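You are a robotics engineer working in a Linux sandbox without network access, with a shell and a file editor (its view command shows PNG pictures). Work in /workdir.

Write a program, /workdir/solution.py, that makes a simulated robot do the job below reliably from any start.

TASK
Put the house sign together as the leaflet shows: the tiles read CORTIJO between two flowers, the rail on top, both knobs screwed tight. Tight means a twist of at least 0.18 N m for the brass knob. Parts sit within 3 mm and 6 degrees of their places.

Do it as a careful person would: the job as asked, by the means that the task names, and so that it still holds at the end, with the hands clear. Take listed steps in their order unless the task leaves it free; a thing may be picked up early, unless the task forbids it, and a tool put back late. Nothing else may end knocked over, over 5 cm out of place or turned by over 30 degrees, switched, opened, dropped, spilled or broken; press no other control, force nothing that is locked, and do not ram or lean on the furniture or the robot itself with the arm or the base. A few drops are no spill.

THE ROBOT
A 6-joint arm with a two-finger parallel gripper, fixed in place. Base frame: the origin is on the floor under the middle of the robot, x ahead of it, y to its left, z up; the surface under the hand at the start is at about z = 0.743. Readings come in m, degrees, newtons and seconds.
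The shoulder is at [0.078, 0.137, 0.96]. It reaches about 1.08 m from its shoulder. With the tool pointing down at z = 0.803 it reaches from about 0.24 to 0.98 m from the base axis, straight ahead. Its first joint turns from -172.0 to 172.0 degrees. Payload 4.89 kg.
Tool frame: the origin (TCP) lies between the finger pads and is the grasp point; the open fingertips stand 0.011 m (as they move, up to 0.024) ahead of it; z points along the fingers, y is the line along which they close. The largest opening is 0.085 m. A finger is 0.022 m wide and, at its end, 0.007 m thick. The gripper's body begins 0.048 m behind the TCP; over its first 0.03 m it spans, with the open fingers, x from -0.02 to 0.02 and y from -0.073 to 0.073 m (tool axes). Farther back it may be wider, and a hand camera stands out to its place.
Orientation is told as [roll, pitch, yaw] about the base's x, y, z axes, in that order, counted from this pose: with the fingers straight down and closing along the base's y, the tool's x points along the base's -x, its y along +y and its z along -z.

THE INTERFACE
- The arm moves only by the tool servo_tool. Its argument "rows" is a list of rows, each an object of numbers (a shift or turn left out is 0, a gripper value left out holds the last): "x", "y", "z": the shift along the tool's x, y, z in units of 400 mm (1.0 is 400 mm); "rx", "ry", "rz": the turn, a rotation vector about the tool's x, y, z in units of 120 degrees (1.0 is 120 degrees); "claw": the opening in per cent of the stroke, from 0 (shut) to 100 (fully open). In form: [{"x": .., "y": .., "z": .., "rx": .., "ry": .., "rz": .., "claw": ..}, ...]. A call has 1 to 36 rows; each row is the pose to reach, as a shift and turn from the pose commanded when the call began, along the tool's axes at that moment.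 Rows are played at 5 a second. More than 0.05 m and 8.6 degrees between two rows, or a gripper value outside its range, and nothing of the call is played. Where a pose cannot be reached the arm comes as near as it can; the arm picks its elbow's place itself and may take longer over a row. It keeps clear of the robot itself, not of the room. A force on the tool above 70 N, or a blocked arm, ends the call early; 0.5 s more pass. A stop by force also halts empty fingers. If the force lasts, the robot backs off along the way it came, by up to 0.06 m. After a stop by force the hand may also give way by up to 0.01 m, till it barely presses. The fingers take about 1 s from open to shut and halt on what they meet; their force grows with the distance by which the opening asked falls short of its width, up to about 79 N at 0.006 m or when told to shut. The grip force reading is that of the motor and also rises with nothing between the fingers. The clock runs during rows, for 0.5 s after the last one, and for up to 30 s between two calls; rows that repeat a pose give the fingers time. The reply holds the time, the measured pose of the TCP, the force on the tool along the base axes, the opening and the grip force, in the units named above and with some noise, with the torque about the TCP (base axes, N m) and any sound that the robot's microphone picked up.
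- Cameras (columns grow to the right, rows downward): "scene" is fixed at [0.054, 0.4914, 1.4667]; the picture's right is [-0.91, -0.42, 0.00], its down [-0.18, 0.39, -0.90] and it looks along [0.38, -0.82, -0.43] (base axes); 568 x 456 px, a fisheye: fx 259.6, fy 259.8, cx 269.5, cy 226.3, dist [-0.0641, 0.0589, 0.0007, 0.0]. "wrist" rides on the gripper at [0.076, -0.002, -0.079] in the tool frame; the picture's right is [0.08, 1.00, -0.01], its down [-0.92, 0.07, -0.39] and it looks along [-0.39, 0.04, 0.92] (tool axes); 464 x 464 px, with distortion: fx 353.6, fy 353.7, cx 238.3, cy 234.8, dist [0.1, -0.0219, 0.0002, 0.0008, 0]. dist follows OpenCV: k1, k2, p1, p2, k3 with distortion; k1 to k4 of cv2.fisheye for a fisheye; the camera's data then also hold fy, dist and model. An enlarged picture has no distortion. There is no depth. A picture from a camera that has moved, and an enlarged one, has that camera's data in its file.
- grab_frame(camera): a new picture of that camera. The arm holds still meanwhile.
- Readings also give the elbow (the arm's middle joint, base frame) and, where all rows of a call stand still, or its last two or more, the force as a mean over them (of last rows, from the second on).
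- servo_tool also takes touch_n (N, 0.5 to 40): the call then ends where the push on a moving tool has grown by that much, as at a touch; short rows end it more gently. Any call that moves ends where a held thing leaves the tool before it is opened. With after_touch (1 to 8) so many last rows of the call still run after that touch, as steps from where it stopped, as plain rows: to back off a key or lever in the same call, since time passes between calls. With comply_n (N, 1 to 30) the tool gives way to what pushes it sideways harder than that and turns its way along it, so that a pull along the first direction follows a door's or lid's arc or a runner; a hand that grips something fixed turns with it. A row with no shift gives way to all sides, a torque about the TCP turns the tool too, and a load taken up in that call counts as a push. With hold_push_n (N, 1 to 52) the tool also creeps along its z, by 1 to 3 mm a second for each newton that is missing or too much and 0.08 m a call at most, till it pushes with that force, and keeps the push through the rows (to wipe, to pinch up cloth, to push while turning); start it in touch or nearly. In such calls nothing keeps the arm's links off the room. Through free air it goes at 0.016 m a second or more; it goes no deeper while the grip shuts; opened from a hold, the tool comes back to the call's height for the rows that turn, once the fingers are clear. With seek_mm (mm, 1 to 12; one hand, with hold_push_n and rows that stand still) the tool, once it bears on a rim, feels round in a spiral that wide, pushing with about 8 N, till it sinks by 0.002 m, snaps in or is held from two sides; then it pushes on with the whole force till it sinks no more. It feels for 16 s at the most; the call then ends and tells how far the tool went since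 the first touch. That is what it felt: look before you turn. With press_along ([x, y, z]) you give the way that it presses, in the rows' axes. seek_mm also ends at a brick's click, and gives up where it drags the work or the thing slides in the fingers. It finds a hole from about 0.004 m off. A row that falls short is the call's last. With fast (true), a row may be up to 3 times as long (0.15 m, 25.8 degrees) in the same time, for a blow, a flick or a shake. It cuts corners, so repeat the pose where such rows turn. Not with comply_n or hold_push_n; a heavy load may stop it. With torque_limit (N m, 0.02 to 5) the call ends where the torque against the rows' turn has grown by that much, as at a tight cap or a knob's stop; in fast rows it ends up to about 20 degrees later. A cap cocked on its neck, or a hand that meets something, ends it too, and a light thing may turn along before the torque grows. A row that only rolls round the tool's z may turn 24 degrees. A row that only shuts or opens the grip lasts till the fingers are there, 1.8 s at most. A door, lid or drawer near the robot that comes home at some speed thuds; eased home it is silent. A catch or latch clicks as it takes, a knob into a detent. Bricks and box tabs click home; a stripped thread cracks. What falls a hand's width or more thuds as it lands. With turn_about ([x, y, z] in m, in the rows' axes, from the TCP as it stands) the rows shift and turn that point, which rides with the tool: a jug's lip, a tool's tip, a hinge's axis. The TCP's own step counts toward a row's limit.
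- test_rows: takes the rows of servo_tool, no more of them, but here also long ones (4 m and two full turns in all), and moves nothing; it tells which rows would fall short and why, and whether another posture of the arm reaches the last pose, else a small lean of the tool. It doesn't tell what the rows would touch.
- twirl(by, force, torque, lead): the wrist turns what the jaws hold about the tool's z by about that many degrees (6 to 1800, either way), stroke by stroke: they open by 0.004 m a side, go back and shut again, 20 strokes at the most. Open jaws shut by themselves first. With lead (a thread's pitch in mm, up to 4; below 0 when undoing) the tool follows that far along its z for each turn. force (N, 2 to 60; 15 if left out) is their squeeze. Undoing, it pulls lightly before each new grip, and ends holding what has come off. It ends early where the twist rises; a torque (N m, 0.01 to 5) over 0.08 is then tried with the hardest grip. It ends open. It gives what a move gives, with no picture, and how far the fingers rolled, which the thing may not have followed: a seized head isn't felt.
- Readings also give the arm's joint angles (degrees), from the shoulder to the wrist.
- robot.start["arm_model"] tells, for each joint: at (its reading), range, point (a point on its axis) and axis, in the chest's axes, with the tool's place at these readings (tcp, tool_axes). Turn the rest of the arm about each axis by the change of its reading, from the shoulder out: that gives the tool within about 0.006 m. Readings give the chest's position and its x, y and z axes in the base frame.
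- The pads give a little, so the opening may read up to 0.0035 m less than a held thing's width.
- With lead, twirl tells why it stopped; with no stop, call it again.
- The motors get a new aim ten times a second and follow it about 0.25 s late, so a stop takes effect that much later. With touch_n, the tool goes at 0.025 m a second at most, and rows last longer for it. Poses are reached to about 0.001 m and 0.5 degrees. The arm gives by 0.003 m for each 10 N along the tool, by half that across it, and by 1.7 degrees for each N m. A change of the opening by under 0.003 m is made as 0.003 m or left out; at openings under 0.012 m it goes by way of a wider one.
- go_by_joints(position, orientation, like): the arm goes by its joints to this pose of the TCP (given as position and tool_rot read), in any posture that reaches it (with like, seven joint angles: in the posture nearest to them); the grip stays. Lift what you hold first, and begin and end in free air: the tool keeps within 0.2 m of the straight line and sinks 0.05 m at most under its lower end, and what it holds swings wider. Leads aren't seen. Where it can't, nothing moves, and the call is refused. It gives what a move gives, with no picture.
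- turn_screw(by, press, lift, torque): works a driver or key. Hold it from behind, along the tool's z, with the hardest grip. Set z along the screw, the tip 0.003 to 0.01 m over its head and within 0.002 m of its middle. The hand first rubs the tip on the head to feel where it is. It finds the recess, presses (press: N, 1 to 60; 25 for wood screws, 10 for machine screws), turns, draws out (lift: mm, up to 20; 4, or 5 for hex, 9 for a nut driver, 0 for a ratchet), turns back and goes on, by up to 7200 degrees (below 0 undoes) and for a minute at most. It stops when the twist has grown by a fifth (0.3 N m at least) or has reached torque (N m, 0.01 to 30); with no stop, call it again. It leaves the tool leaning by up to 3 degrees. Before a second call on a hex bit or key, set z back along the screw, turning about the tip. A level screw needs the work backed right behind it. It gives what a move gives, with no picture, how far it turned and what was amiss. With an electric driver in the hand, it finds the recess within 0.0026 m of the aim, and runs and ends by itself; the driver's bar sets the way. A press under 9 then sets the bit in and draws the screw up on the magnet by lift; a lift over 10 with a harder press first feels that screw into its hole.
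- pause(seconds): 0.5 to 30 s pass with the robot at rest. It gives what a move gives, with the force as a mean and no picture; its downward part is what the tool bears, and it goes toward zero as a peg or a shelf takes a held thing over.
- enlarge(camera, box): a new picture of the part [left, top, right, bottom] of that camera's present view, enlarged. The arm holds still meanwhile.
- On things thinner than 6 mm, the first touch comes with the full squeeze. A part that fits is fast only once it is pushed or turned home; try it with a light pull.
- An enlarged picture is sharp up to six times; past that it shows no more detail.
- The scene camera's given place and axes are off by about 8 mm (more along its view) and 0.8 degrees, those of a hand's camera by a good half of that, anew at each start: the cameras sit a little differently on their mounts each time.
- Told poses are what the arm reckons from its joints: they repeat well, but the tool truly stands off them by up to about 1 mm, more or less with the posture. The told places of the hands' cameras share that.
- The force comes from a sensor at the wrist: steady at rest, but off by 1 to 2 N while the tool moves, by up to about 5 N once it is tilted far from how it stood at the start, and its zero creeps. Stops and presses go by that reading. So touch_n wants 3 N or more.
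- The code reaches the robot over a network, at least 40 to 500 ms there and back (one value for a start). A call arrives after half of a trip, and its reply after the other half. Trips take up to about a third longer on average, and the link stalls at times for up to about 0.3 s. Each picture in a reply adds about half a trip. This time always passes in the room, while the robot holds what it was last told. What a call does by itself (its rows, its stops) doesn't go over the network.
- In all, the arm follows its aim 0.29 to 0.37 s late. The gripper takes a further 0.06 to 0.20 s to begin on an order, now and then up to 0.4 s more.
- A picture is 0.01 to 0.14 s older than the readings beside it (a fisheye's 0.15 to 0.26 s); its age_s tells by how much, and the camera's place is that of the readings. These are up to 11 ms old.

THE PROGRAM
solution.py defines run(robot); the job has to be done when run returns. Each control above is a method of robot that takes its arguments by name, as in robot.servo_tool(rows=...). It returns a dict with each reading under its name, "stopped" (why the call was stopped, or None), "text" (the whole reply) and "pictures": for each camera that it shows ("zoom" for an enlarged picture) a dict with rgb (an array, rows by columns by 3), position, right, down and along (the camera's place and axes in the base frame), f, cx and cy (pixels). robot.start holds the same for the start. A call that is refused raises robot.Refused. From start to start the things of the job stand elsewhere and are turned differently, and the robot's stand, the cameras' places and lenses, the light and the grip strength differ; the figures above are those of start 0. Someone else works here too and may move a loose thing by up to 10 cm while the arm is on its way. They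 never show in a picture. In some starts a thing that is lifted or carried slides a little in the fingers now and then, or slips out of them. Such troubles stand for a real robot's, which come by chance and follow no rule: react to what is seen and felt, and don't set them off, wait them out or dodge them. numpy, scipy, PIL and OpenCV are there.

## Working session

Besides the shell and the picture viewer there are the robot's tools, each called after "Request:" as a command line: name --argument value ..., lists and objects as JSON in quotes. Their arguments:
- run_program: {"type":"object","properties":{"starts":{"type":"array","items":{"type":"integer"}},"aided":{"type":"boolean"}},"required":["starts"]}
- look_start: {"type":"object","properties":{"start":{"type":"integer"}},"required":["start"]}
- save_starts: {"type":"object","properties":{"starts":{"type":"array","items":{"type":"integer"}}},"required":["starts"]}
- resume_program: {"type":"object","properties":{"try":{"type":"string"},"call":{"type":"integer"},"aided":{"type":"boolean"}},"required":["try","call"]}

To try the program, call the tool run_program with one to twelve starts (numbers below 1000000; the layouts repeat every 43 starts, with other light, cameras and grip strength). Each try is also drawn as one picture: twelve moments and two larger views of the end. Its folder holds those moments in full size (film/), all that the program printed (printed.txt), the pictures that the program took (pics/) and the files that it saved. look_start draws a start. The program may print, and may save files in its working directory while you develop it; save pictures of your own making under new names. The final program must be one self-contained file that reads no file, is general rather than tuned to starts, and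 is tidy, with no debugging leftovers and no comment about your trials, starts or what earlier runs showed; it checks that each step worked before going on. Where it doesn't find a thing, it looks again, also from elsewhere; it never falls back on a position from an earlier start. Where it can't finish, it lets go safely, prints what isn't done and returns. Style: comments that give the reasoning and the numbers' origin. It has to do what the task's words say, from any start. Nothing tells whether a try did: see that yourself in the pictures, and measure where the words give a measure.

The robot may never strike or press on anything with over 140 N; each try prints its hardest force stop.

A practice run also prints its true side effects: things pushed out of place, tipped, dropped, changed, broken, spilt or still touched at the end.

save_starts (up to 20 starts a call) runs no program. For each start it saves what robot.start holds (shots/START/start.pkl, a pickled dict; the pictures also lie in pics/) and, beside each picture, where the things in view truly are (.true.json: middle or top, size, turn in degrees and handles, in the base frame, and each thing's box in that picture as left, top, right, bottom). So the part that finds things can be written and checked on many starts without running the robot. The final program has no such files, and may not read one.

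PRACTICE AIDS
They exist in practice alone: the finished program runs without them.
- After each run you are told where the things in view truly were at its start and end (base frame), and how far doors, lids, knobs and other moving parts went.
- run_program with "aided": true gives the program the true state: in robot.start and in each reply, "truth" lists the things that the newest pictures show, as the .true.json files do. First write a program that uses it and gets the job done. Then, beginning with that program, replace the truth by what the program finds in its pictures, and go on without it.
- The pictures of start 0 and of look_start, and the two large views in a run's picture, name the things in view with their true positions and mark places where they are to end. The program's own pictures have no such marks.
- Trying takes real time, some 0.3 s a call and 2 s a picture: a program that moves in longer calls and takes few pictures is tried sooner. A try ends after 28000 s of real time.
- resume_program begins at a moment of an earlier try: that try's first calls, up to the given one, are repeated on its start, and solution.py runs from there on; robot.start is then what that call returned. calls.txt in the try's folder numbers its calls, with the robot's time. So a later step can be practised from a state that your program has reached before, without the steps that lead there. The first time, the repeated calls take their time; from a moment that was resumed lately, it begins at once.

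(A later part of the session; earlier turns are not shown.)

Request:
run_program --starts '[118495,466194,823267,664727,758642,624404,250522,454302,227179,40,41,42]' --aided false

```text
start 118495: the program ran to its end; ended at 1145 s after 543 calls; force stops 0; side effects: none; picture: runs/053_start118495/film.png
truly, at the start (base frame, m): iron sign frame middle [0.826, 0.173, 0.773], turned -85.0 degrees; flower tile middle [0.531, 0.37, 0.765], turned -143.0 degrees; letter c tile middle [0.465, 0.32, 0.765], turned 37.0 degrees; letter o tile middle [0.529, -0.076, 0.765], turned 88.0 degrees; letter r tile middle [0.498, 0.345, 0.765], turned -143.0 degrees; letter t tile middle [0.541, 0.021, 0.765], turned 95.0 degrees; letter i tile middle [0.545, -0.021, 0.765], turned 95.0 degrees; letter j tile middle [0.564, 0.395, 0.765], turned -143.0 degrees; letter o tile middle [0.597, 0.42, 0.765], turned -143.0 degrees; flower tile middle [0.538, 0.062, 0.765], turned 95.0 degrees; top rail middle [0.848, 0.488, 0.737], turned -76.0 degrees; brass knob middle [0.731, 0.058, 0.743], turned -100.0 degrees; brass knob middle [0.771, -0.132, 0.743], turned -63.0 degrees; pantry light switch middle [0.32, -0.359, 1.172], turned to 10.0 degrees (shut -10.0, open 10.0); kitchen light switch middle [0.449, -0.372, 1.172], turned to 10.0 degrees (shut -10.0, open 10.0)
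truly, at the end (base frame, m): iron sign frame middle [0.824, 0.172, 0.773], turned -85.0 degrees; flower tile middle [0.814, 0.298, 0.77], turned -85.0 degrees; letter c tile middle [0.817, 0.266, 0.77], turned -85.0 degrees; letter o tile middle [0.832, 0.078, 0.77], turned -85.0 degrees; letter r tile middle [0.822, 0.204, 0.77], turned -85.0 degrees; letter t tile middle [0.824, 0.172, 0.77], turned -85.0 degrees; letter i tile middle [0.827, 0.141, 0.77], turned -85.0 degrees; letter j tile middle [0.829, 0.109, 0.77], turned -85.0 degrees; letter o tile middle [0.819, 0.235, 0.77], turned -85.0 degrees; flower tile middle [0.834, 0.047, 0.77], turned -85.0 degrees; top rail middle [0.824, 0.173, 0.798], turned -85.0 degrees; brass knob middle [0.812, 0.323, 0.819], turned 2.0 degrees; brass knob middle [0.836, 0.021, 0.819], turned 24.0 degrees; short tile holder middle [0.543, 0.0, 0.739], turned -85.0 degrees
truly, parts that move: pantry light switch turns from -10 (shut) to 10 (open) degrees: 10 at the start, 10 to 10 on the way, 10 at the end; kitchen light switch turns from -10 (shut) to 10 (open) degrees: 10 at the start, 10 to 10 on the way, 10 at the end
The knobs are tightened to 0.29 and 0.35 N m.
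The sign is put together.

start 466194: the program ran to its end; ended at 1464 s after 594 calls; force stops 0; side effects: none; picture: runs/053_start466194/film.png
truly, at the start (base frame, m): iron sign frame middle [0.741, 0.308, 0.789], turned 166.0 degrees; flower tile middle [0.734, 0.152, 0.78], turned 90.0 degrees; letter c tile middle [0.706, 0.536, 0.78], turned 67.0 degrees; letter o tile middle [0.688, 0.496, 0.78], turned -113.0 degrees; letter r tile middle [0.71, 0.201, 0.78], turned -91.0 degrees; letter t tile middle [0.734, 0.06, 0.78], turned -88.0 degrees; letter i tile middle [0.671, 0.455, 0.78], turned 65.0 degrees; letter j tile middle [0.74, 0.618, 0.78], turned 64.0 degrees; letter o tile middle [0.734, 0.106, 0.78], turned 92.0 degrees; flower tile middle [0.723, 0.577, 0.78], turned -113.0 degrees; top rail middle [0.852, 0.526, 0.75], turned -93.0 degrees; brass knob middle [0.828, 0.074, 0.756], turned -13.0 degrees; brass knob middle [0.935, -0.078, 0.756], turned 20.0 degrees
truly, at the end (base frame, m): iron sign frame middle [0.741, 0.309, 0.789], turned 166.0 degrees; letter o tile middle [0.643, 0.332, 0.786], turned 166.0 degrees; letter r tile middle [0.773, 0.301, 0.786], turned 166.0 degrees; letter t tile middle [0.741, 0.309, 0.786], turned 166.0 degrees; letter i tile middle [0.708, 0.317, 0.786], turned 166.0 degrees; letter j tile middle [0.675, 0.325, 0.786], turned 166.0 degrees; letter o tile middle [0.807, 0.293, 0.786], turned 166.0 degrees; flower tile middle [0.61, 0.34, 0.786], turned 166.0 degrees; top rail middle [0.741, 0.309, 0.815], turned -14.0 degrees; brass knob middle [0.898, 0.27, 0.838], turned -43.0 degrees; brass knob middle [0.584, 0.347, 0.838], turned 80.0 degrees; long tile holder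 middle [0.705, 0.537, 0.752], turned -113.0 degrees; short tile holder middle [0.734, 0.129, 0.752], turned -91.0 degrees
Trouble with starting the right knob: the fingers shut to 0.0 mm at the knob.
The knobs are tightened to 0.34 and 0.30 N m.
The sign is put together.

start 823267: the program ran to its end; ended at 1057 s after 497 calls; force stops 0; side effects: none; picture: runs/053_start823267/film.png
truly, at the start (base frame, m): iron sign frame middle [0.653, 0.297, 0.796], turned -169.0 degrees; flower tile middle [0.602, 0.134, 0.786], turned 113.0 degrees; letter c tile middle [0.611, 0.537, 0.786], turned 119.0 degrees; letter o tile middle [0.547, 0.66, 0.786], turned 118.0 degrees; letter r tile middle [0.62, 0.092, 0.786], turned -69.0 degrees; letter t tile middle [0.521, 0.71, 0.786], turned 118.0 degrees; letter i tile middle [0.59, 0.578, 0.786], turned -64.0 degrees; letter j tile middle [0.568, 0.619, 0.786], turned -64.0 degrees; letter o tile middle [0.638, 0.049, 0.786], turned 115.0 degrees; flower tile middle [0.584, 0.177, 0.786], turned 110.0 degrees; top rail middle [0.739, 0.657, 0.755], turned -113.0 degrees; brass knob middle [0.658, 0.204, 0.766], turned -104.0 degrees; brass knob middle [0.817, 0.108, 0.762], turned -178.0 degrees; short tile holder middle [0.611, 0.113, 0.756], turned -67.0 degrees
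truly, at the end (base frame, m): iron sign frame middle [0.653, 0.297, 0.796], turned -169.0 degrees; flower tile middle [0.515, 0.271, 0.793], turned -169.0 degrees; letter c tile middle [0.757, 0.317, 0.793], turned -170.0 degrees; letter o tile middle [0.548, 0.278, 0.793], turned -169.0 degrees; letter r tile middle [0.688, 0.304, 0.793], turned -169.0 degrees; letter j tile middle [0.583, 0.284, 0.793], turned -169.0 degrees; letter o tile middle [0.723, 0.31, 0.793], turned -170.0 degrees; flower tile middle [0.792, 0.323, 0.793], turned -169.0 degrees; top rail middle [0.654, 0.297, 0.823], turned -169.0 degrees; brass knob middle [0.82, 0.328, 0.847], turned -130.0 degrees; brass knob middle [0.486, 0.266, 0.847], turned -89.0 degrees; long tile holder middle [0.569, 0.619, 0.757], turned -62.0 degrees
truly, parts that move: kitchen light switch turns from -10 (shut) to 10 (open) degrees: 10 at the start, 10 to 10 on the way, 10 at the end; pantry light switch turns from -10 (shut) to 10 (open) degrees: 10 at the start, 10 to 10 on the way, 10 at the end
The knobs are tightened to 0.33 and 0.43 N m.
The sign is put together.

start 664727: the program ran to its end; ended at 1296 s after 564 calls; force stops 0; side effects: none; picture: runs/053_start664727/film.png
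truly, at the start (base frame, m): iron sign frame middle [0.869, 0.214, 0.779], turned -105.0 degrees; flower tile middle [0.574, 0.144, 0.771], turned 57.0 degrees; letter c tile middle [0.522, 0.139, 0.771], turned 52.0 degrees; letter o tile middle [0.707, 0.519, 0.771], turned -147.0 degrees; letter r tile middle [0.776, 0.564, 0.771], turned -144.0 degrees; letter t tile middle [0.608, 0.23, 0.771], turned -126.0 degrees; letter i tile middle [0.584, 0.194, 0.771], turned -123.0 degrees; letter j tile middle [0.811, 0.587, 0.771], turned 35.0 degrees; letter o tile middle [0.742, 0.542, 0.771], turned 33.0 degrees; flower tile middle [0.672, 0.497, 0.771], turned 30.0 degrees; top rail middle [0.887, 0.59, 0.743], turned -100.0 degrees; brass knob middle [0.729, 0.107, 0.753], turned -118.0 degrees; brass knob middle [0.808, -0.11, 0.749], turned -81.0 degrees; kitchen light switch middle [0.458, -0.324, 1.178], turned to 10.0 degrees (shut -10.0, open 10.0); pantry light switch middle [0.329, -0.308, 1.178], turned to 10.0 degrees (shut -10.0, open 10.0)
truly, at the end (base frame, m): iron sign frame middle [0.853, 0.22, 0.779], turned -101.0 degrees; flower tile middle [0.828, 0.096, 0.777], turned -101.0 degrees; letter c tile middle [0.871, 0.312, 0.777], turned -101.0 degrees; letter o tile middle [0.864, 0.281, 0.777], turned -101.0 degrees; letter r tile middle [0.858, 0.25, 0.777], turned -101.0 degrees; letter t tile middle [0.852, 0.219, 0.777], turned -101.0 degrees; letter i tile middle [0.846, 0.188, 0.777], turned -101.0 degrees; letter j tile middle [0.84, 0.157, 0.777], turned -101.0 degrees; letter o tile middle [0.834, 0.127, 0.777], turned -101.0 degrees; flower tile middle [0.877, 0.343, 0.777], turned -101.0 degrees; top rail middle [0.852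, 0.219, 0.804], turned -101.0 degrees; brass knob middle [0.882, 0.368, 0.825], turned -117.0 degrees; brass knob middle [0.823, 0.071, 0.825], turned -53.0 degrees; short tile holder middle [0.57, 0.177, 0.745], turned -124.0 degrees
truly, parts that move: kitchen light switch turns from -10 (shut) to 10 (open) degrees: 10 at the start, 10 to 10 on the way, 10 at the end; pantry light switch turns from -10 (shut) to 10 (open) degrees: 10 at the start, 10 to 10 on the way, 10 at the end
Trouble with starting the left knob: the fingers shut to 0.0 mm at the knob.
The knobs are tightened to 0.31 and 0.31 N m.
The sign is put together.

start 758642: the program ran to its end; ended at 1141 s after 521 calls; force stops 0; side effects: none; picture: runs/053_start758642/film.png
truly, at the start (base frame, m): iron sign frame middle [0.717, 0.246, 0.778], turned -13.0 degrees; flower tile middle [0.782, 0.572, 0.77], turned -96.0 degrees; letter c tile middle [0.616, 0.044, 0.77], turned -109.0 degrees; letter o tile middle [0.775, 0.489, 0.77], turned 86.0 degrees; letter r tile middle [0.778, 0.531, 0.77], turned -92.0 degrees; letter t tile middle [0.669, 0.114, 0.77], turned 64.0 degrees; letter i tile middle [0.772, 0.448, 0.77], turned 88.0 degrees; letter j tile middle [0.686, 0.153, 0.77], turned 67.0 degrees; letter o tile middle [0.769, 0.407, 0.77], turned 86.0 degrees; flower tile middle [0.652, 0.074, 0.77], turned 64.0 degrees; top rail middle [0.93, 0.578, 0.742], turned -97.0 degrees; brass knob middle [0.94, 0.098, 0.751], turned -93.0 degrees; brass knob middle [0.797, 0.101, 0.748], turned 161.0 degrees; kitchen light switch middle [0.51, -0.273, 1.176], turned to 10.0 degrees (shut -10.0, open 10.0); short tile holder middle [0.66, 0.094, 0.743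], turned -113.0 degrees
truly, at the end (base frame, m): iron sign frame middle [0.717, 0.246, 0.778], turned -13.0 degrees; flower tile middle [0.84, 0.219, 0.775], turned -13.0 degrees; letter c tile middle [0.624, 0.267, 0.775], turned -13.0 degrees; letter o tile middle [0.809, 0.226, 0.775], turned -13.0 degrees; letter r tile middle [0.686, 0.253, 0.775], turned -13.0 degrees; letter t tile middle [0.716, 0.246, 0.775], turned -13.0 degrees; letter i tile middle [0.747, 0.239, 0.775], turned -13.0 degrees; letter j tile middle [0.778, 0.232, 0.775], turned -13.0 degrees; letter o tile middle [0.655, 0.26, 0.775], turned -13.0 degrees; flower tile middle [0.593, 0.273, 0.775], turned -12.0 degrees; top rail middle [0.717, 0.246, 0.803], turned -13.0 degrees; brass knob middle [0.568, 0.279, 0.825], turned 26.0 degrees; brass knob middle [0.865, 0.213, 0.825], turned 94.0 degrees; short tile holder middle [0.661, 0.094, 0.743], turned -113.0 degrees; kitchen light switch middle [0.51, -0.273, 1.176], turned to 10.0 degrees (shut -10.0, open 10.0)
truly, parts that move: kitchen light switch turns from -10 (shut) to 10 (open) degrees: 10 at the start, 10 to 10 on the way, 10 at the end
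The knobs are tightened to 0.32 and 0.31 N m.
The sign is put together.

start 624404: the program ran to its end; ended at 1077 s after 517 calls; force stops 0; side effects: none; picture: runs/053_start624404/film.png
truly, at the start (base frame, m): iron sign frame middle [0.669, 0.261, 0.781], turned 3.0 degrees; flower tile middle [0.737, 0.582, 0.771], turned -73.0 degrees; letter c tile middle [0.571, 0.1, 0.771], turned -89.0 degrees; letter o tile middle [0.572, 0.053, 0.771], turned 91.0 degrees; letter r tile middle [0.572, -0.04, 0.771], turned 90.0 degrees; letter t tile middle [0.765, 0.493, 0.771], turned -73.0 degrees; letter i tile middle [0.724, 0.626, 0.771], turned 107.0 degrees; letter j tile middle [0.71, 0.671, 0.771], turned 106.0 degrees; letter o tile middle [0.572, 0.007, 0.771], turned -89.0 degrees; flower tile middle [0.751, 0.537, 0.771], turned 107.0 degrees; top rail middle [0.839, 0.543, 0.74], turned -85.0 degrees; brass knob middle [0.774, 0.07, 0.751], turned -124.0 degrees; brass knob middle [0.756, -0.031, 0.747], turned -6.0 degrees; short tile holder middle [0.572, 0.03, 0.741], turned -90.0 degrees
truly, at the end (base frame, m): iron sign frame middle [0.669, 0.261, 0.781], turned 3.0 degrees; flower tile middle [0.811, 0.27, 0.778], turned 4.0 degrees; letter c tile middle [0.563, 0.254, 0.778], turned 3.0 degrees; letter o tile middle [0.597, 0.257, 0.778], turned 3.0 degrees; letter r tile middle [0.633, 0.259, 0.778], turned 4.0 degrees; letter t tile middle [0.669, 0.261, 0.778], turned 4.0 degrees; letter i tile middle [0.704, 0.263, 0.778], turned 3.0 degrees; letter j tile middle [0.74, 0.265, 0.778], turned 4.0 degrees; letter o tile middle [0.775, 0.268, 0.778], turned 4.0 degrees; flower tile middle [0.527, 0.252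, 0.778], turned 3.0 degrees; top rail middle [0.669, 0.261, 0.809], turned -176.0 degrees; brass knob middle [0.499, 0.251, 0.833], turned 52.0 degrees; brass knob middle [0.839, 0.271, 0.833], turned -155.0 degrees; short tile holder middle [0.572, 0.03, 0.741], turned -90.0 degrees
The knobs are tightened to 0.31 and 0.34 N m.
The sign is put together.

start 250522: the program ran to its end; ended at 1130 s after 515 calls; force stops 1, the hardest at 78 N; side effects: none; picture: runs/053_start250522/film.png
truly, at the start (base frame, m): iron sign frame middle [0.755, 0.326, 0.781], turned 160.0 degrees; flower tile middle [0.728, 0.109, 0.774], turned 96.0 degrees; letter c tile middle [0.643, 0.557, 0.773], turned -97.0 degrees; letter o tile middle [0.656, 0.489, 0.773], turned -101.0 degrees; letter r tile middle [0.737, 0.021, 0.774], turned 96.0 degrees; letter t tile middle [0.662, 0.529, 0.773], turned 82.0 degrees; letter i tile middle [0.7, 0.145, 0.774], turned -84.0 degrees; letter j tile middle [0.678, 0.65, 0.773], turned -100.0 degrees; letter o tile middle [0.733, 0.065, 0.774], turned -83.0 degrees; flower tile middle [0.673, 0.61, 0.773], turned 82.0 degrees; top rail middle [0.844, 0.584, 0.746], turned -126.0 degrees; brass knob middle [0.88, 0.172, 0.755], turned -91.0 degrees; brass knob middle [0.968, 0.064, 0.755], turned -97.0 degrees; short tile holder middle [0.731, 0.087, 0.748], turned -84.0 degrees
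truly, at the end (base frame, m): iron sign frame middle [0.755, 0.327, 0.781], turned 157.0 degrees; letter o tile middle [0.812, 0.302, 0.779], turned 157.0 degrees; letter r tile middle [0.783, 0.315, 0.779], turned 157.0 degrees; letter t tile middle [0.754, 0.327, 0.779], turned 157.0 degrees; letter i tile middle [0.726, 0.34, 0.779], turned 157.0 degrees; letter j tile middle [0.698, 0.352, 0.779], turned 157.0 degrees; letter o tile middle [0.669, 0.364, 0.779], turned 157.0 degrees; flower tile middle [0.641, 0.377, 0.779], turned 157.0 degrees; top rail middle [0.754, 0.327, 0.806], turned -24.0 degrees; brass knob middle [0.892, 0.268, 0.827], turned -132.0 degrees; brass knob middle [0.618, 0.386, 0.827], turned -157.0 degrees; long tile holder middle [0.667, 0.569, 0.747], turned -98.0 degrees
Trouble with tile 2 (C): a move ended early: stopped in row 1: the force on the tool passed its limit at 78 N (the readings are from after the stop); the commanded pose is now the measured one.
The knobs are tightened to 0.31 and 0.30 N m.
The sign is put together.

start 454302: the program ran to its end; ended at 2522 s after 916 calls; force stops 0; side effects: none; picture: runs/053_start454302/film.png
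truly, at the start (base frame, m): iron sign frame middle [0.915, -0.008, 0.788], turned -92.0 degrees; flower tile middle [0.682, 0.157, 0.779], turned -93.0 degrees; letter c tile middle [0.587, -0.09, 0.778], turned -123.0 degrees; letter o tile middle [0.636, -0.015, 0.778], turned -123.0 degrees; letter r tile middle [0.688, 0.304, 0.779], turned -92.0 degrees; letter t tile middle [0.68, 0.111, 0.779], turned 88.0 degrees; letter i tile middle [0.612, -0.052, 0.778], turned 54.0 degrees; letter j tile middle [0.562, -0.128, 0.778], turned 57.0 degrees; letter o tile middle [0.684, 0.202, 0.779], turned 88.0 degrees; flower tile middle [0.686, 0.248, 0.779], turned -92.0 degrees; top rail middle [0.821, 0.396, 0.748], turned -76.0 degrees; brass knob middle [0.682, -0.102, 0.754], turned -71.0 degrees; brass knob middle [0.822, -0.329, 0.759], turned -105.0 degrees; short tile holder middle [0.599, -0.071, 0.749], turned -123.0 degrees
truly, at the end (base frame, m): iron sign frame middle [0.915, -0.008, 0.788], turned -92.0 degrees; flower tile middle [0.91, -0.146, 0.785], turned 88.0 degrees; letter c tile middle [0.587, -0.09, 0.778], turned -123.0 degrees; letter o tile middle [0.636, -0.015, 0.778], turned -123.0 degrees; letter r tile middle [0.688, 0.304, 0.779], turned -92.0 degrees; letter t tile middle [0.68, 0.111, 0.779], turned 88.0 degrees; letter i tile middle [0.612, -0.052, 0.778], turned 54.0 degrees; letter j tile middle [0.562, -0.128, 0.778], turned 57.0 degrees; letter o tile middle [0.684, 0.202, 0.779], turned 88.0 degrees; flower tile middle [0.666, -0.228, 0.772], turned -150.0 degrees; top rail middle [0.821, 0.396, 0.748], turned -76.0 degrees; brass knob middle [0.682, -0.102, 0.754], turned -71.0 degrees; brass knob middle [0.822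, -0.329, 0.759], turned -105.0 degrees; short tile holder middle [0.599, -0.071, 0.749], turned -123.0 degrees
Trouble with tile 1 (flower): the flower isn't seen in its place.
Trouble with tile 1 (flower): there is no way to take the flower to its place.
Trouble with tile 1 (flower): there is no way to take the flower to its place.
Trouble with tile 1 (flower): not found: flower.
Trouble with tile 1 (flower): there is no way to take the flower to its place.
Not done: tile 1 (flower), tile 2 (C), tile 3 (O), tile 4 (R), tile 5 (T), tile 6 (I), tile 7 (J), tile 8 (O), tile 9 (flower), the rail, starting the left knob, starting the right knob, tightening the knobs, the last check of the tiles.

start 227179: the program ran to its end; ended at 1203 s after 528 calls; force stops 0; side effects: none; picture: runs/053_start227179/film.png
truly, at the start (base frame, m): iron sign frame middle [0.722, 0.226, 0.773], turned 20.0 degrees; flower tile middle [0.666, -0.046, 0.765], turned 60.0 degrees; letter c tile middle [0.826, 0.425, 0.765], turned 109.0 degrees; letter o tile middle [0.789, 0.482, 0.765], turned 104.0 degrees; letter r tile middle [0.706, 0.025, 0.765], turned -119.0 degrees; letter t tile middle [0.686, -0.01, 0.765], turned -117.0 degrees; letter i tile middle [0.838, 0.385, 0.765], turned 105.0 degrees; letter j tile middle [0.791, 0.544, 0.765], turned 105.0 degrees; letter o tile middle [0.815, 0.464, 0.765], turned 106.0 degrees; flower tile middle [0.727, 0.061, 0.765], turned -119.0 degrees; top rail middle [0.94, 0.494, 0.737], turned -94.0 degrees; brass knob middle [0.893, 0.027, 0.746], turned -102.0 degrees; brass knob middle [0.788, -0.062, 0.746], turned -115.0 degrees
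truly, at the end (base frame, m): iron sign frame middle [0.72, 0.225, 0.773], turned 20.0 degrees; flower tile middle [0.839, 0.268, 0.77], turned 20.0 degrees; letter c tile middle [0.632, 0.193, 0.77], turned 20.0 degrees; letter o tile middle [0.809, 0.257, 0.77], turned 20.0 degrees; letter r tile middle [0.69, 0.214, 0.77], turned 20.0 degrees; letter t tile middle [0.72, 0.225, 0.77], turned 20.0 degrees; letter i tile middle [0.75, 0.236, 0.77], turned 20.0 degrees; letter j tile middle [0.78, 0.247, 0.77], turned 20.0 degrees; letter o tile middle [0.661, 0.204, 0.77], turned 20.0 degrees; flower tile middle [0.601, 0.182, 0.77], turned 20.0 degrees; top rail middle [0.72, 0.225, 0.798], turned -160.0 degrees; brass knob middle [0.862, 0.276, 0.819], turned -143.0 degrees; brass knob middle [0.578, 0.174, 0.819], turned -156.0 degrees; short tile holder middle [0.697, 0.007, 0.738], turned -119.0 degrees
The knobs are tightened to 0.25 and 0.23 N m.
The sign is put together.

start 40: the program ran to its end; ended at 1203 s after 503 calls; force stops 0; side effects: none; picture: runs/053_start40/film.png
truly, at the start (base frame, m): iron sign frame middle [0.79, 0.336, 0.781], turned 113.0 degrees; flower tile middle [0.503, 0.209, 0.773], turned -88.0 degrees; letter c tile middle [0.502, 0.25, 0.773], turned -88.0 degrees; letter o tile middle [0.557, 0.647, 0.773], turned 69.0 degrees; letter r tile middle [0.507, 0.534, 0.773], turned -114.0 degrees; letter t tile middle [0.504, 0.168, 0.773], turned 92.0 degrees; letter i tile middle [0.5, 0.291, 0.773], turned -88.0 degrees; letter j tile middle [0.54, 0.61, 0.773], turned 66.0 degrees; letter o tile middle [0.524, 0.572, 0.773], turned -116.0 degrees; flower tile middle [0.49, 0.497, 0.773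], turned -116.0 degrees; top rail middle [0.69, 0.719, 0.745], turned -71.0 degrees; brass knob middle [0.637, 0.24, 0.751], turned -14.0 degrees; brass knob middle [0.706, 0.205, 0.755], turned -46.0 degrees; long tile holder middle [0.524, 0.572, 0.747], turned -114.0 degrees
truly, at the end (base frame, m): iron sign frame middle [0.788, 0.337, 0.781], turned 113.0 degrees; flower tile middle [0.837, 0.222, 0.778], turned 113.0 degrees; letter c tile middle [0.824, 0.251, 0.778], turned 113.0 degrees; letter o tile middle [0.751, 0.424, 0.778], turned 113.0 degrees; letter r tile middle [0.8, 0.309, 0.778], turned 113.0 degrees; letter t tile middle [0.788, 0.337, 0.778], turned 113.0 degrees; letter i tile middle [0.776, 0.367, 0.778], turned 113.0 degrees; letter j tile middle [0.764, 0.395, 0.778], turned 113.0 degrees; letter o tile middle [0.813, 0.279, 0.778], turned 113.0 degrees; flower tile middle [0.739, 0.453, 0.778], turned 113.0 degrees; top rail middle [0.788, 0.338, 0.806], turned -67.0 degrees; brass knob middle [0.729, 0.476, 0.827], turned 152.0 degrees; brass knob middle [0.847, 0.199, 0.827], turned 163.0 degrees; short tile holder middle [0.502, 0.23, 0.747], turned -88.0 degrees; long tile holder middle [0.523, 0.572, 0.747], turned -114.0 degrees
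truly, parts that move: kitchen light switch turns from -10 (shut) to 10 (open) degrees: 10 at the start, 10 to 10 on the way, 10 at the end; pantry light switch turns from -10 (shut) to 10 (open) degrees: 10 at the start, 10 to 10 on the way, 10 at the end
The knobs are tightened to 0.32 and 0.31 N m.
The sign is put together.

start 41: the program ran to its end; ended at 1205 s after 545 calls; force stops 0; side effects: none; picture: runs/053_start41/film.png
truly, at the start (base frame, m): iron sign frame middle [0.451, 0.762, 0.788], turned -47.0 degrees; flower tile middle [0.121, 0.677, 0.778], turned 122.0 degrees; letter c tile middle [0.432, 0.42, 0.778], turned -50.0 degrees; letter o tile middle [0.379, 0.484, 0.778], turned -50.0 degrees; letter r tile middle [0.352, 0.516, 0.778], turned -50.0 degrees; letter t tile middle [0.045, 0.796, 0.778], turned 119.0 degrees; letter i tile middle [0.146, 0.637, 0.778], turned 119.0 degrees; letter j tile middle [0.405, 0.452, 0.778], turned -50.0 degrees; letter o tile middle [0.074, 0.704, 0.778], turned 125.0 degrees; flower tile middle [0.071, 0.756, 0.778], turned -58.0 degrees; top rail middle [0.128, 0.961, 0.747], turned -50.0 degrees; brass knob middle [0.31, 0.57, 0.758], turned -86.0 degrees; brass knob middle [0.48, 0.579, 0.753], turned -109.0 degrees; long tile holder middle [0.096, 0.717, 0.748], turned -58.0 degrees
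truly, at the end (base frame, m): iron sign frame middle [0.44, 0.754, 0.788], turned -39.0 degrees; flower tile middle [0.328, 0.844, 0.785], turned -39.0 degrees; letter c tile middle [0.356, 0.821, 0.785], turned -39.0 degrees; letter o tile middle [0.384, 0.799, 0.785], turned -39.0 degrees; letter r tile middle [0.412, 0.776, 0.785], turned -39.0 degrees; letter t tile middle [0.44, 0.753, 0.785], turned -39.0 degrees; letter i tile middle [0.467, 0.731, 0.785], turned -39.0 degrees; letter j tile middle [0.496, 0.708, 0.785], turned -39.0 degrees; letter o tile middle [0.524, 0.686, 0.785], turned -39.0 degrees; flower tile middle [0.551, 0.663, 0.785], turned -39.0 degrees; top rail middle [0.439, 0.753, 0.816], turned -39.0 degrees; brass knob middle [0.306, 0.862, 0.841], turned 60.0 degrees; brass knob middle [0.574, 0.645, 0.841], turned -19.0 degrees; short tile holder middle [0.392, 0.468, 0.748], turned -50.0 degrees; kitchen light switch middle [0.507, 0.103, 1.181], turned to 10.0 degrees (shut -10.0, open 10.0)
truly, parts that move: kitchen light switch turns from -10 (shut) to 10 (open) degrees: 10 at the start, 10 to 10 on the way, 10 at the end; pantry light switch turns from -10 (shut) to 10 (open) degrees: 10 at the start, 10 to 10 on the way, 10 at the end
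Trouble with starting the right knob: the fingers shut to 0.0 mm at the knob.
The knobs are tightened to 0.32 and 0.33 N m.
The sign is put together.

start 42: the program ran to its end; ended at 1192 s after 498 calls; force stops 0; side effects: none; picture: runs/053_start42/film.png
truly, at the start (base frame, m): iron sign frame middle [0.839, 0.259, 0.784], turned -88.0 degrees; flower tile middle [0.573, 0.43, 0.775], turned -100.0 degrees; letter c tile middle [0.595, 0.068, 0.775], turned 63.0 degrees; letter o tile middle [0.574, 0.026, 0.775], turned 63.0 degrees; letter r tile middle [0.622, 0.517, 0.775], turned -106.0 degrees; letter t tile middle [0.637, 0.152, 0.775], turned 63.0 degrees; letter i tile middle [0.583, 0.385, 0.775], turned -106.0 degrees; letter j tile middle [0.609, 0.473, 0.775], turned -106.0 degrees; letter o tile middle [0.571, 0.341, 0.775], turned -106.0 degrees; flower tile middle [0.616, 0.11, 0.775], turned -117.0 degrees; top rail middle [0.731, 0.552, 0.744], turned -101.0 degrees; brass knob middle [0.726, -0.02, 0.754], turned -84.0 degrees; brass knob middle [0.764, -0.068, 0.754], turned -66.0 degrees; long tile holder middle [0.596, 0.429, 0.746], turned -106.0 degrees; short tile holder middle [0.605, 0.089, 0.746], turned -117.0 degrees
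truly, at the end (base frame, m): iron sign frame middle [0.839, 0.258, 0.784], turned -87.0 degrees; flower tile middle [0.833, 0.398, 0.781], turned -87.0 degrees; letter c tile middle [0.835, 0.363, 0.781], turned -87.0 degrees; letter o tile middle [0.844, 0.155, 0.781], turned -87.0 degrees; letter r tile middle [0.837, 0.293, 0.781], turned -87.0 degrees; letter t tile middle [0.839, 0.259, 0.781], turned -87.0 degrees; letter i tile middle [0.84, 0.224, 0.781], turned -87.0 degrees; letter j tile middle [0.843, 0.188, 0.781], turned -88.0 degrees; letter o tile middle [0.836, 0.327, 0.781], turned -87.0 degrees; flower tile middle [0.845, 0.119, 0.781], turned -87.0 degrees; top rail middle [0.839, 0.259, 0.811], turned -87.0 degrees; brass knob middle [0.831, 0.425, 0.835], turned -41.0 degrees; brass knob middle [0.847, 0.092, 0.835], turned -7.0 degrees; short tile holder middle [0.605, 0.089, 0.746], turned -117.0 degrees; long tile holder middle [0.597, 0.429, 0.746], turned -106.0 degrees
Trouble with starting the right knob: the fingers shut to 0.0 mm at the knob.
The knobs are tightened to 0.37 and 0.43 N m.
The sign is put together.
```

View /workdir/runs/053_start454302/film.png

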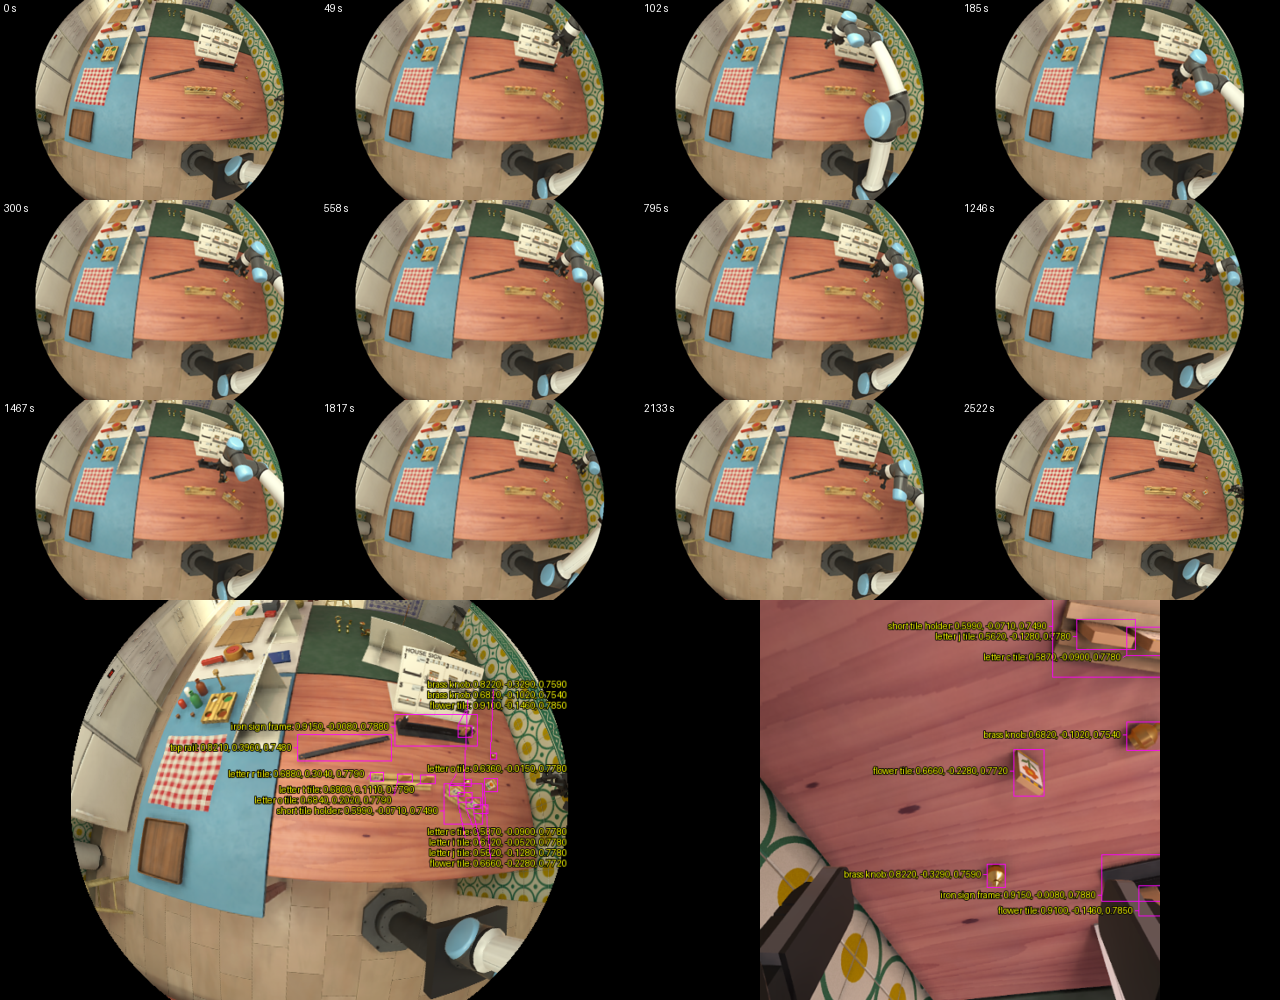

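```bash
cd /workdir; ls runs/053_start454302 | head; ls runs/053_start454302/pics | wc -l; ls runs/053_start454302/pics | head -100 | tr '\n' ' '; head -c 6000 runs/053_start454302/calls.txt
```

```text
calls.txt
film
film.png
pics
printed.txt
solution.py
696
000_scene.json 000_scene.png 000_wrist.json 000_wrist.png 001_wrist.json 001_wrist.png 003_zoom.json 003_zoom.png 006_zoom.json 006_zoom.png 008_zoom.json 008_zoom.png 010_zoom.json 010_zoom.png 013_zoom.json 013_zoom.png 015_zoom.json 015_zoom.png 017_zoom.json 017_zoom.png 020_zoom.json 020_zoom.png 022_zoom.json 022_zoom.png 025_zoom.json 025_zoom.png 027_zoom.json 027_zoom.png 029_zoom.json 029_zoom.png 032_zoom.json 032_zoom.png 034_zoom.json 034_zoom.png 036_zoom.json 036_zoom.png 039_zoom.json 039_zoom.png 041_zoom.json 041_zoom.png 044_zoom.json 044_zoom.png 046_zoom.json 046_zoom.png 048_zoom.json 048_zoom.png 051_zoom.json 051_zoom.png 053_zoom.json 053_zoom.png 056_zoom.json 056_zoom.png 059_zoom.json 059_zoom.png 061_zoom.json 061_zoom.png 064_zoom.json 064_zoom.png 067_zoom.json 067_zoom.png 070_zoom.json 070_zoom.png 073_zoom.json 073_zoom.png 075_zoom.json 075_zoom.png 078_zoom.json 078_zoom.png 081_zoom.json 081_zoom.png 084_zoom.json 084_zoom.png 087_zoom.json 087_zoom.png 089_zoom.json 089_zoom.png 092_zoom.json 092_zoom.png 094_zoom.json 094_zoom.png 097_zoom.json 097_zoom.png 099_zoom.json 099_zoom.png 102_zoom.json 102_zoom.png 110_zoom.json 110_zoom.png 111_zoom.json 111_zoom.png 120_zoom.json 120_zoom.png 122_zoom.json 122_zoom.png 124_zoom.json 124_zoom.png 126_zoom.json 126_zoom.png 129_zoom.json 129_zoom.png 1 0.1 s grab_frame
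2 4.8 s servo_tool
3 4.8 s enlarge
4 6.6 s servo_tool
5 6.7 s enlarge
6 8.4 s servo_tool
7 8.5 s enlarge
8 10.2 s servo_tool
9 10.3 s enlarge
10 12.0 s servo_tool
11 12.1 s enlarge
12 13.8 s servo_tool
13 13.9 s enlarge
14 15.6 s servo_tool
15 15.7 s enlarge
16 17.4 s servo_tool
17 17.4 s enlarge
18 20.2 s servo_tool
19 20.3 s enlarge
20 23.2 s servo_tool
21 23.3 s enlarge
22 25.2 s servo_tool
23 25.3 s enlarge
24 27.8 s servo_tool
25 27.9 s enlarge
26 29.8 s servo_tool
27 29.9 s enlarge
28 31.8 s servo_tool
29 31.9 s enlarge
30 34.6 s servo_tool
31 34.7 s enlarge
32 36.8 s servo_tool
33 36.9 s enlarge
34 39.4 s servo_tool
35 39.5 s enlarge
36 42.4 s servo_tool
37 42.5 s enlarge
38 44.4 s servo_tool
39 44.5 s enlarge
40 46.6 s servo_tool
41 46.7 s enlarge
42 49.2 s servo_tool
43 49.3 s enlarge
44 51.8 s servo_tool
45 51.9 s enlarge
46 54.8 s servo_tool
47 54.9 s enlarge
48 67.4 s servo_tool
49 67.5 s enlarge
50 70.5 s servo_tool
51 70.5 s enlarge
52 77.8 s servo_tool
53 77.8 s enlarge
54 84.8 s servo_tool
55 84.9 s enlarge
56 95.0 s servo_tool
57 95.0 s enlarge
58 102.4 s servo_tool
59 102.5 s enlarge
60 107.8 s servo_tool
61 107.8 s enlarge
62 111.4 s servo_tool
63 111.5 s enlarge
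64 123.7 s servo_tool
65 123.8 s enlarge
66 131.7 s servo_tool
67 131.8 s enlarge
68 141.4 s servo_tool
69 141.5 s enlarge
70 145.4 s servo_tool
71 145.5 s enlarge
72 152.1 s servo_tool
73 152.1 s enlarge
74 158.2 s servo_tool
75 158.3 s enlarge
76 165.0 s servo_tool
77 165.1 s enlarge
78 171.0 s servo_tool
79 171.1 s enlarge
80 175.6 s servo_tool
81 175.7 s enlarge
82 177.2 s servo_tool
83 180.9 s servo_tool
84 182.4 s servo_tool
85 183.9 s servo_tool
86 185.3 s servo_tool
87 193.0 s servo_tool
88 193.1 s enlarge
89 193.2 s enlarge
90 195.2 s servo_tool
91 196.1 s servo_tool
92 200.3 s servo_tool
93 202.0 s servo_tool
94 204.3 s servo_tool
95 210.2 s servo_tool
96 210.3 s enlarge
97 212.6 s servo_tool
98 212.7 s enlarge
99 215.5 s servo_tool
100 215.6 s enlarge
101 219.6 s servo_tool
102 219.7 s enlarge
103 225.0 s servo_tool
104 225.1 s enlarge
105 230.1 s servo_tool
106 230.1 s enlarge
107 235.5 s servo_tool
108 235.6 s enlarge
109 269.1 s servo_tool
110 270.4 s servo_tool
111 270.5 s enlarge
112 272.0 s servo_tool
113 275.9 s servo_tool
114 277.2 s servo_tool
115 278.7 s servo_tool
116 280.2 s servo_tool
117 284.0 s servo_tool
118 284.1 s enlarge
119 286.3 s servo_tool
120 287.1 s servo_tool
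121 290.5 s servo_tool
122 291.7 s servo_tool
123 294.0 s servo_tool
124 296.3 s servo_tool
125 296.4 s enlarge
126 300.3 s servo_tool
127 300.4 s enlarge
128 304.4 s servo_tool
129 304.4 s enlarge
130 308.2 s servo_tool
131 308.3 s enlarge
132 335.3 s servo_tool
133 336.4 s servo_tool
134 336.4 s enlarge
135 338.0 s servo_tool
136 341.9 s servo_tool
137 343.4 s servo_tool
138 344.8 s servo_tool
139 346.3 s servo_tool
140 348.0 s servo_tool
141 348.1 s enlarge
142 350.2 s servo_tool
143 351.1 s servo_tool
144 354.2 s servo_tool
145 355.3 s servo_tool
146 357.6 s servo_tool
147 359.9 s servo_tool
148 360.0 s enlarge
149 363.9 s servo_tool
150 364.0 s enlarge
151 367.8 s servo_tool
152 367.8 s enlarge
153 371.6 s servo_tool
154 371.7 s enlarge
155 400.0 s servo_tool
156 401.1 s servo_tool
157 401.1 s enlarge
158 402.7 s servo_tool
159 406.7 s servo_tool
160 408.2 s servo_tool
161 409.7 s servo_tool
162 411.2 s servo_tool
163 412.8 s servo_tool
164 412.9 s enlarge
165 415.1 s servo_tool
166 415.9 s servo_tool
167 419.2 s servo_tool
168 420.4 s servo_tool
169 422.7 s servo_tool
170 425.0 s servo_tool
171 425.1 s enlarge
172 429.1 s servo_tool
173 429.1 s enlarge
174 432.9 s servo_tool
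175 433.0 s enlarge
176 437.0 s servo_tool
177 437.1 s enlarge
178 465.0 s servo_tool
179 466.1 s servo_tool
180 466.1 s enlarge
181 467.7 s servo_tool
182 471.4 s servo_tool
183 472.8 s servo_tool
184 474.3 s servo_tool
185 475.8 s servo_tool
186 477.5 s servo_tool
187 477.5 s enlarge
188 479.7 s servo_tool
189 480.6 s servo_tool
190 483.7 s servo_tool
191 485.0 s servo_tool
192 487.3 s servo_tool
193 489.6 s servo_tool
194 489.7 s enlarge
195 493.5 s servo_tool
196 493.6 s enlarge
197 497.5 s servo_tool
198 497.6 s enlarge
199 501.6 s servo_tool
200 501.6 s enlarge
201 530.0 s servo_tool
202 531.1 s servo_tool
203 531.2 s enlarge
204 532.7 s servo_tool
205 536.4 s servo_tool
206 537.7 s servo_tool
207 539.1 s servo_tool
208 540.6 s servo_tool
209 542.3 s servo_tool
210 542.3 s enlarge
211 544.5 s servo_tool
212 545.4 s servo_tool
213 548.6 s servo_tool
214 549.9 s servo_tool
215 552.1 s servo_tool
216 554.5 s servo_tool
217 554.5 s enlarge
218 558.3 s servo_tool
219 558.4 s enlarge
220 562.4 s servo_tool
221 562.4 s enlarge
222 566.4 s servo_tool
223 566.5 s enlarge
224 594.6 s servo_tool
225 595.5 s servo_tool
226 595.6 s enlarge
227 597.1 s servo_tool
228 600.8 s servo_tool
229 602.1 s servo_tool
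230 603.6 s servo_tool
231 605.0 s servo_tool
232 606.7 s servo_tool
233 606.8 s enlarge
234 609.0 s servo_tool
235 609.8 s servo_tool
236 613.2 s servo_tool
237 614.5 s servo_tool
238 616.8 s servo_tool
239 619.1 s servo_tool
240 619.1 s enlarge
241 622.9 s servo_tool
242 623.0 s enlarge
243 626.9 s servo_tool
244 627.0 s enlarge
245 630.8 s servo_tool
246 630.8 s enlarge
247 634.2 s servo_tool
248 634.3 s enlarge
249 637.3 s servo_tool
250 637.3 s enlarge
251 664.0 s servo_tool
252 666.1 s servo_tool
253 666.3 s enlarge
254 667.8 s servo_tool
255 671.7 s servo_tool
256 673.2 s servo_tool
257 674.6 s servo_tool
258 676.1 s servo_tool
259 678.0 s servo_tool
260 678.0 s enlarge
261 680.2 s servo_tool
262 681.1 s servo_tool
263 684.3 s servo_tool
264 685.4 s servo_tool
265 687.7 s servo_tool
266 690.0 s servo_tool
267 690.1 s enlarge
268 693.8 s servo_tool
269 693.9 s enlarge
270 697.9 s servo_tool
271 698.0 s enlarge
272 701.9 s servo_tool
273 702.0 s enlarge
274 730.2 s servo_tool
275 731.1 s servo_tool
276 731.2 s enlarge
277 732.8 s servo_tool
278 736.4 s servo_tool
279 737.7 s servo_tool
280 739.2 s servo_tool
281 740.7 s se
```

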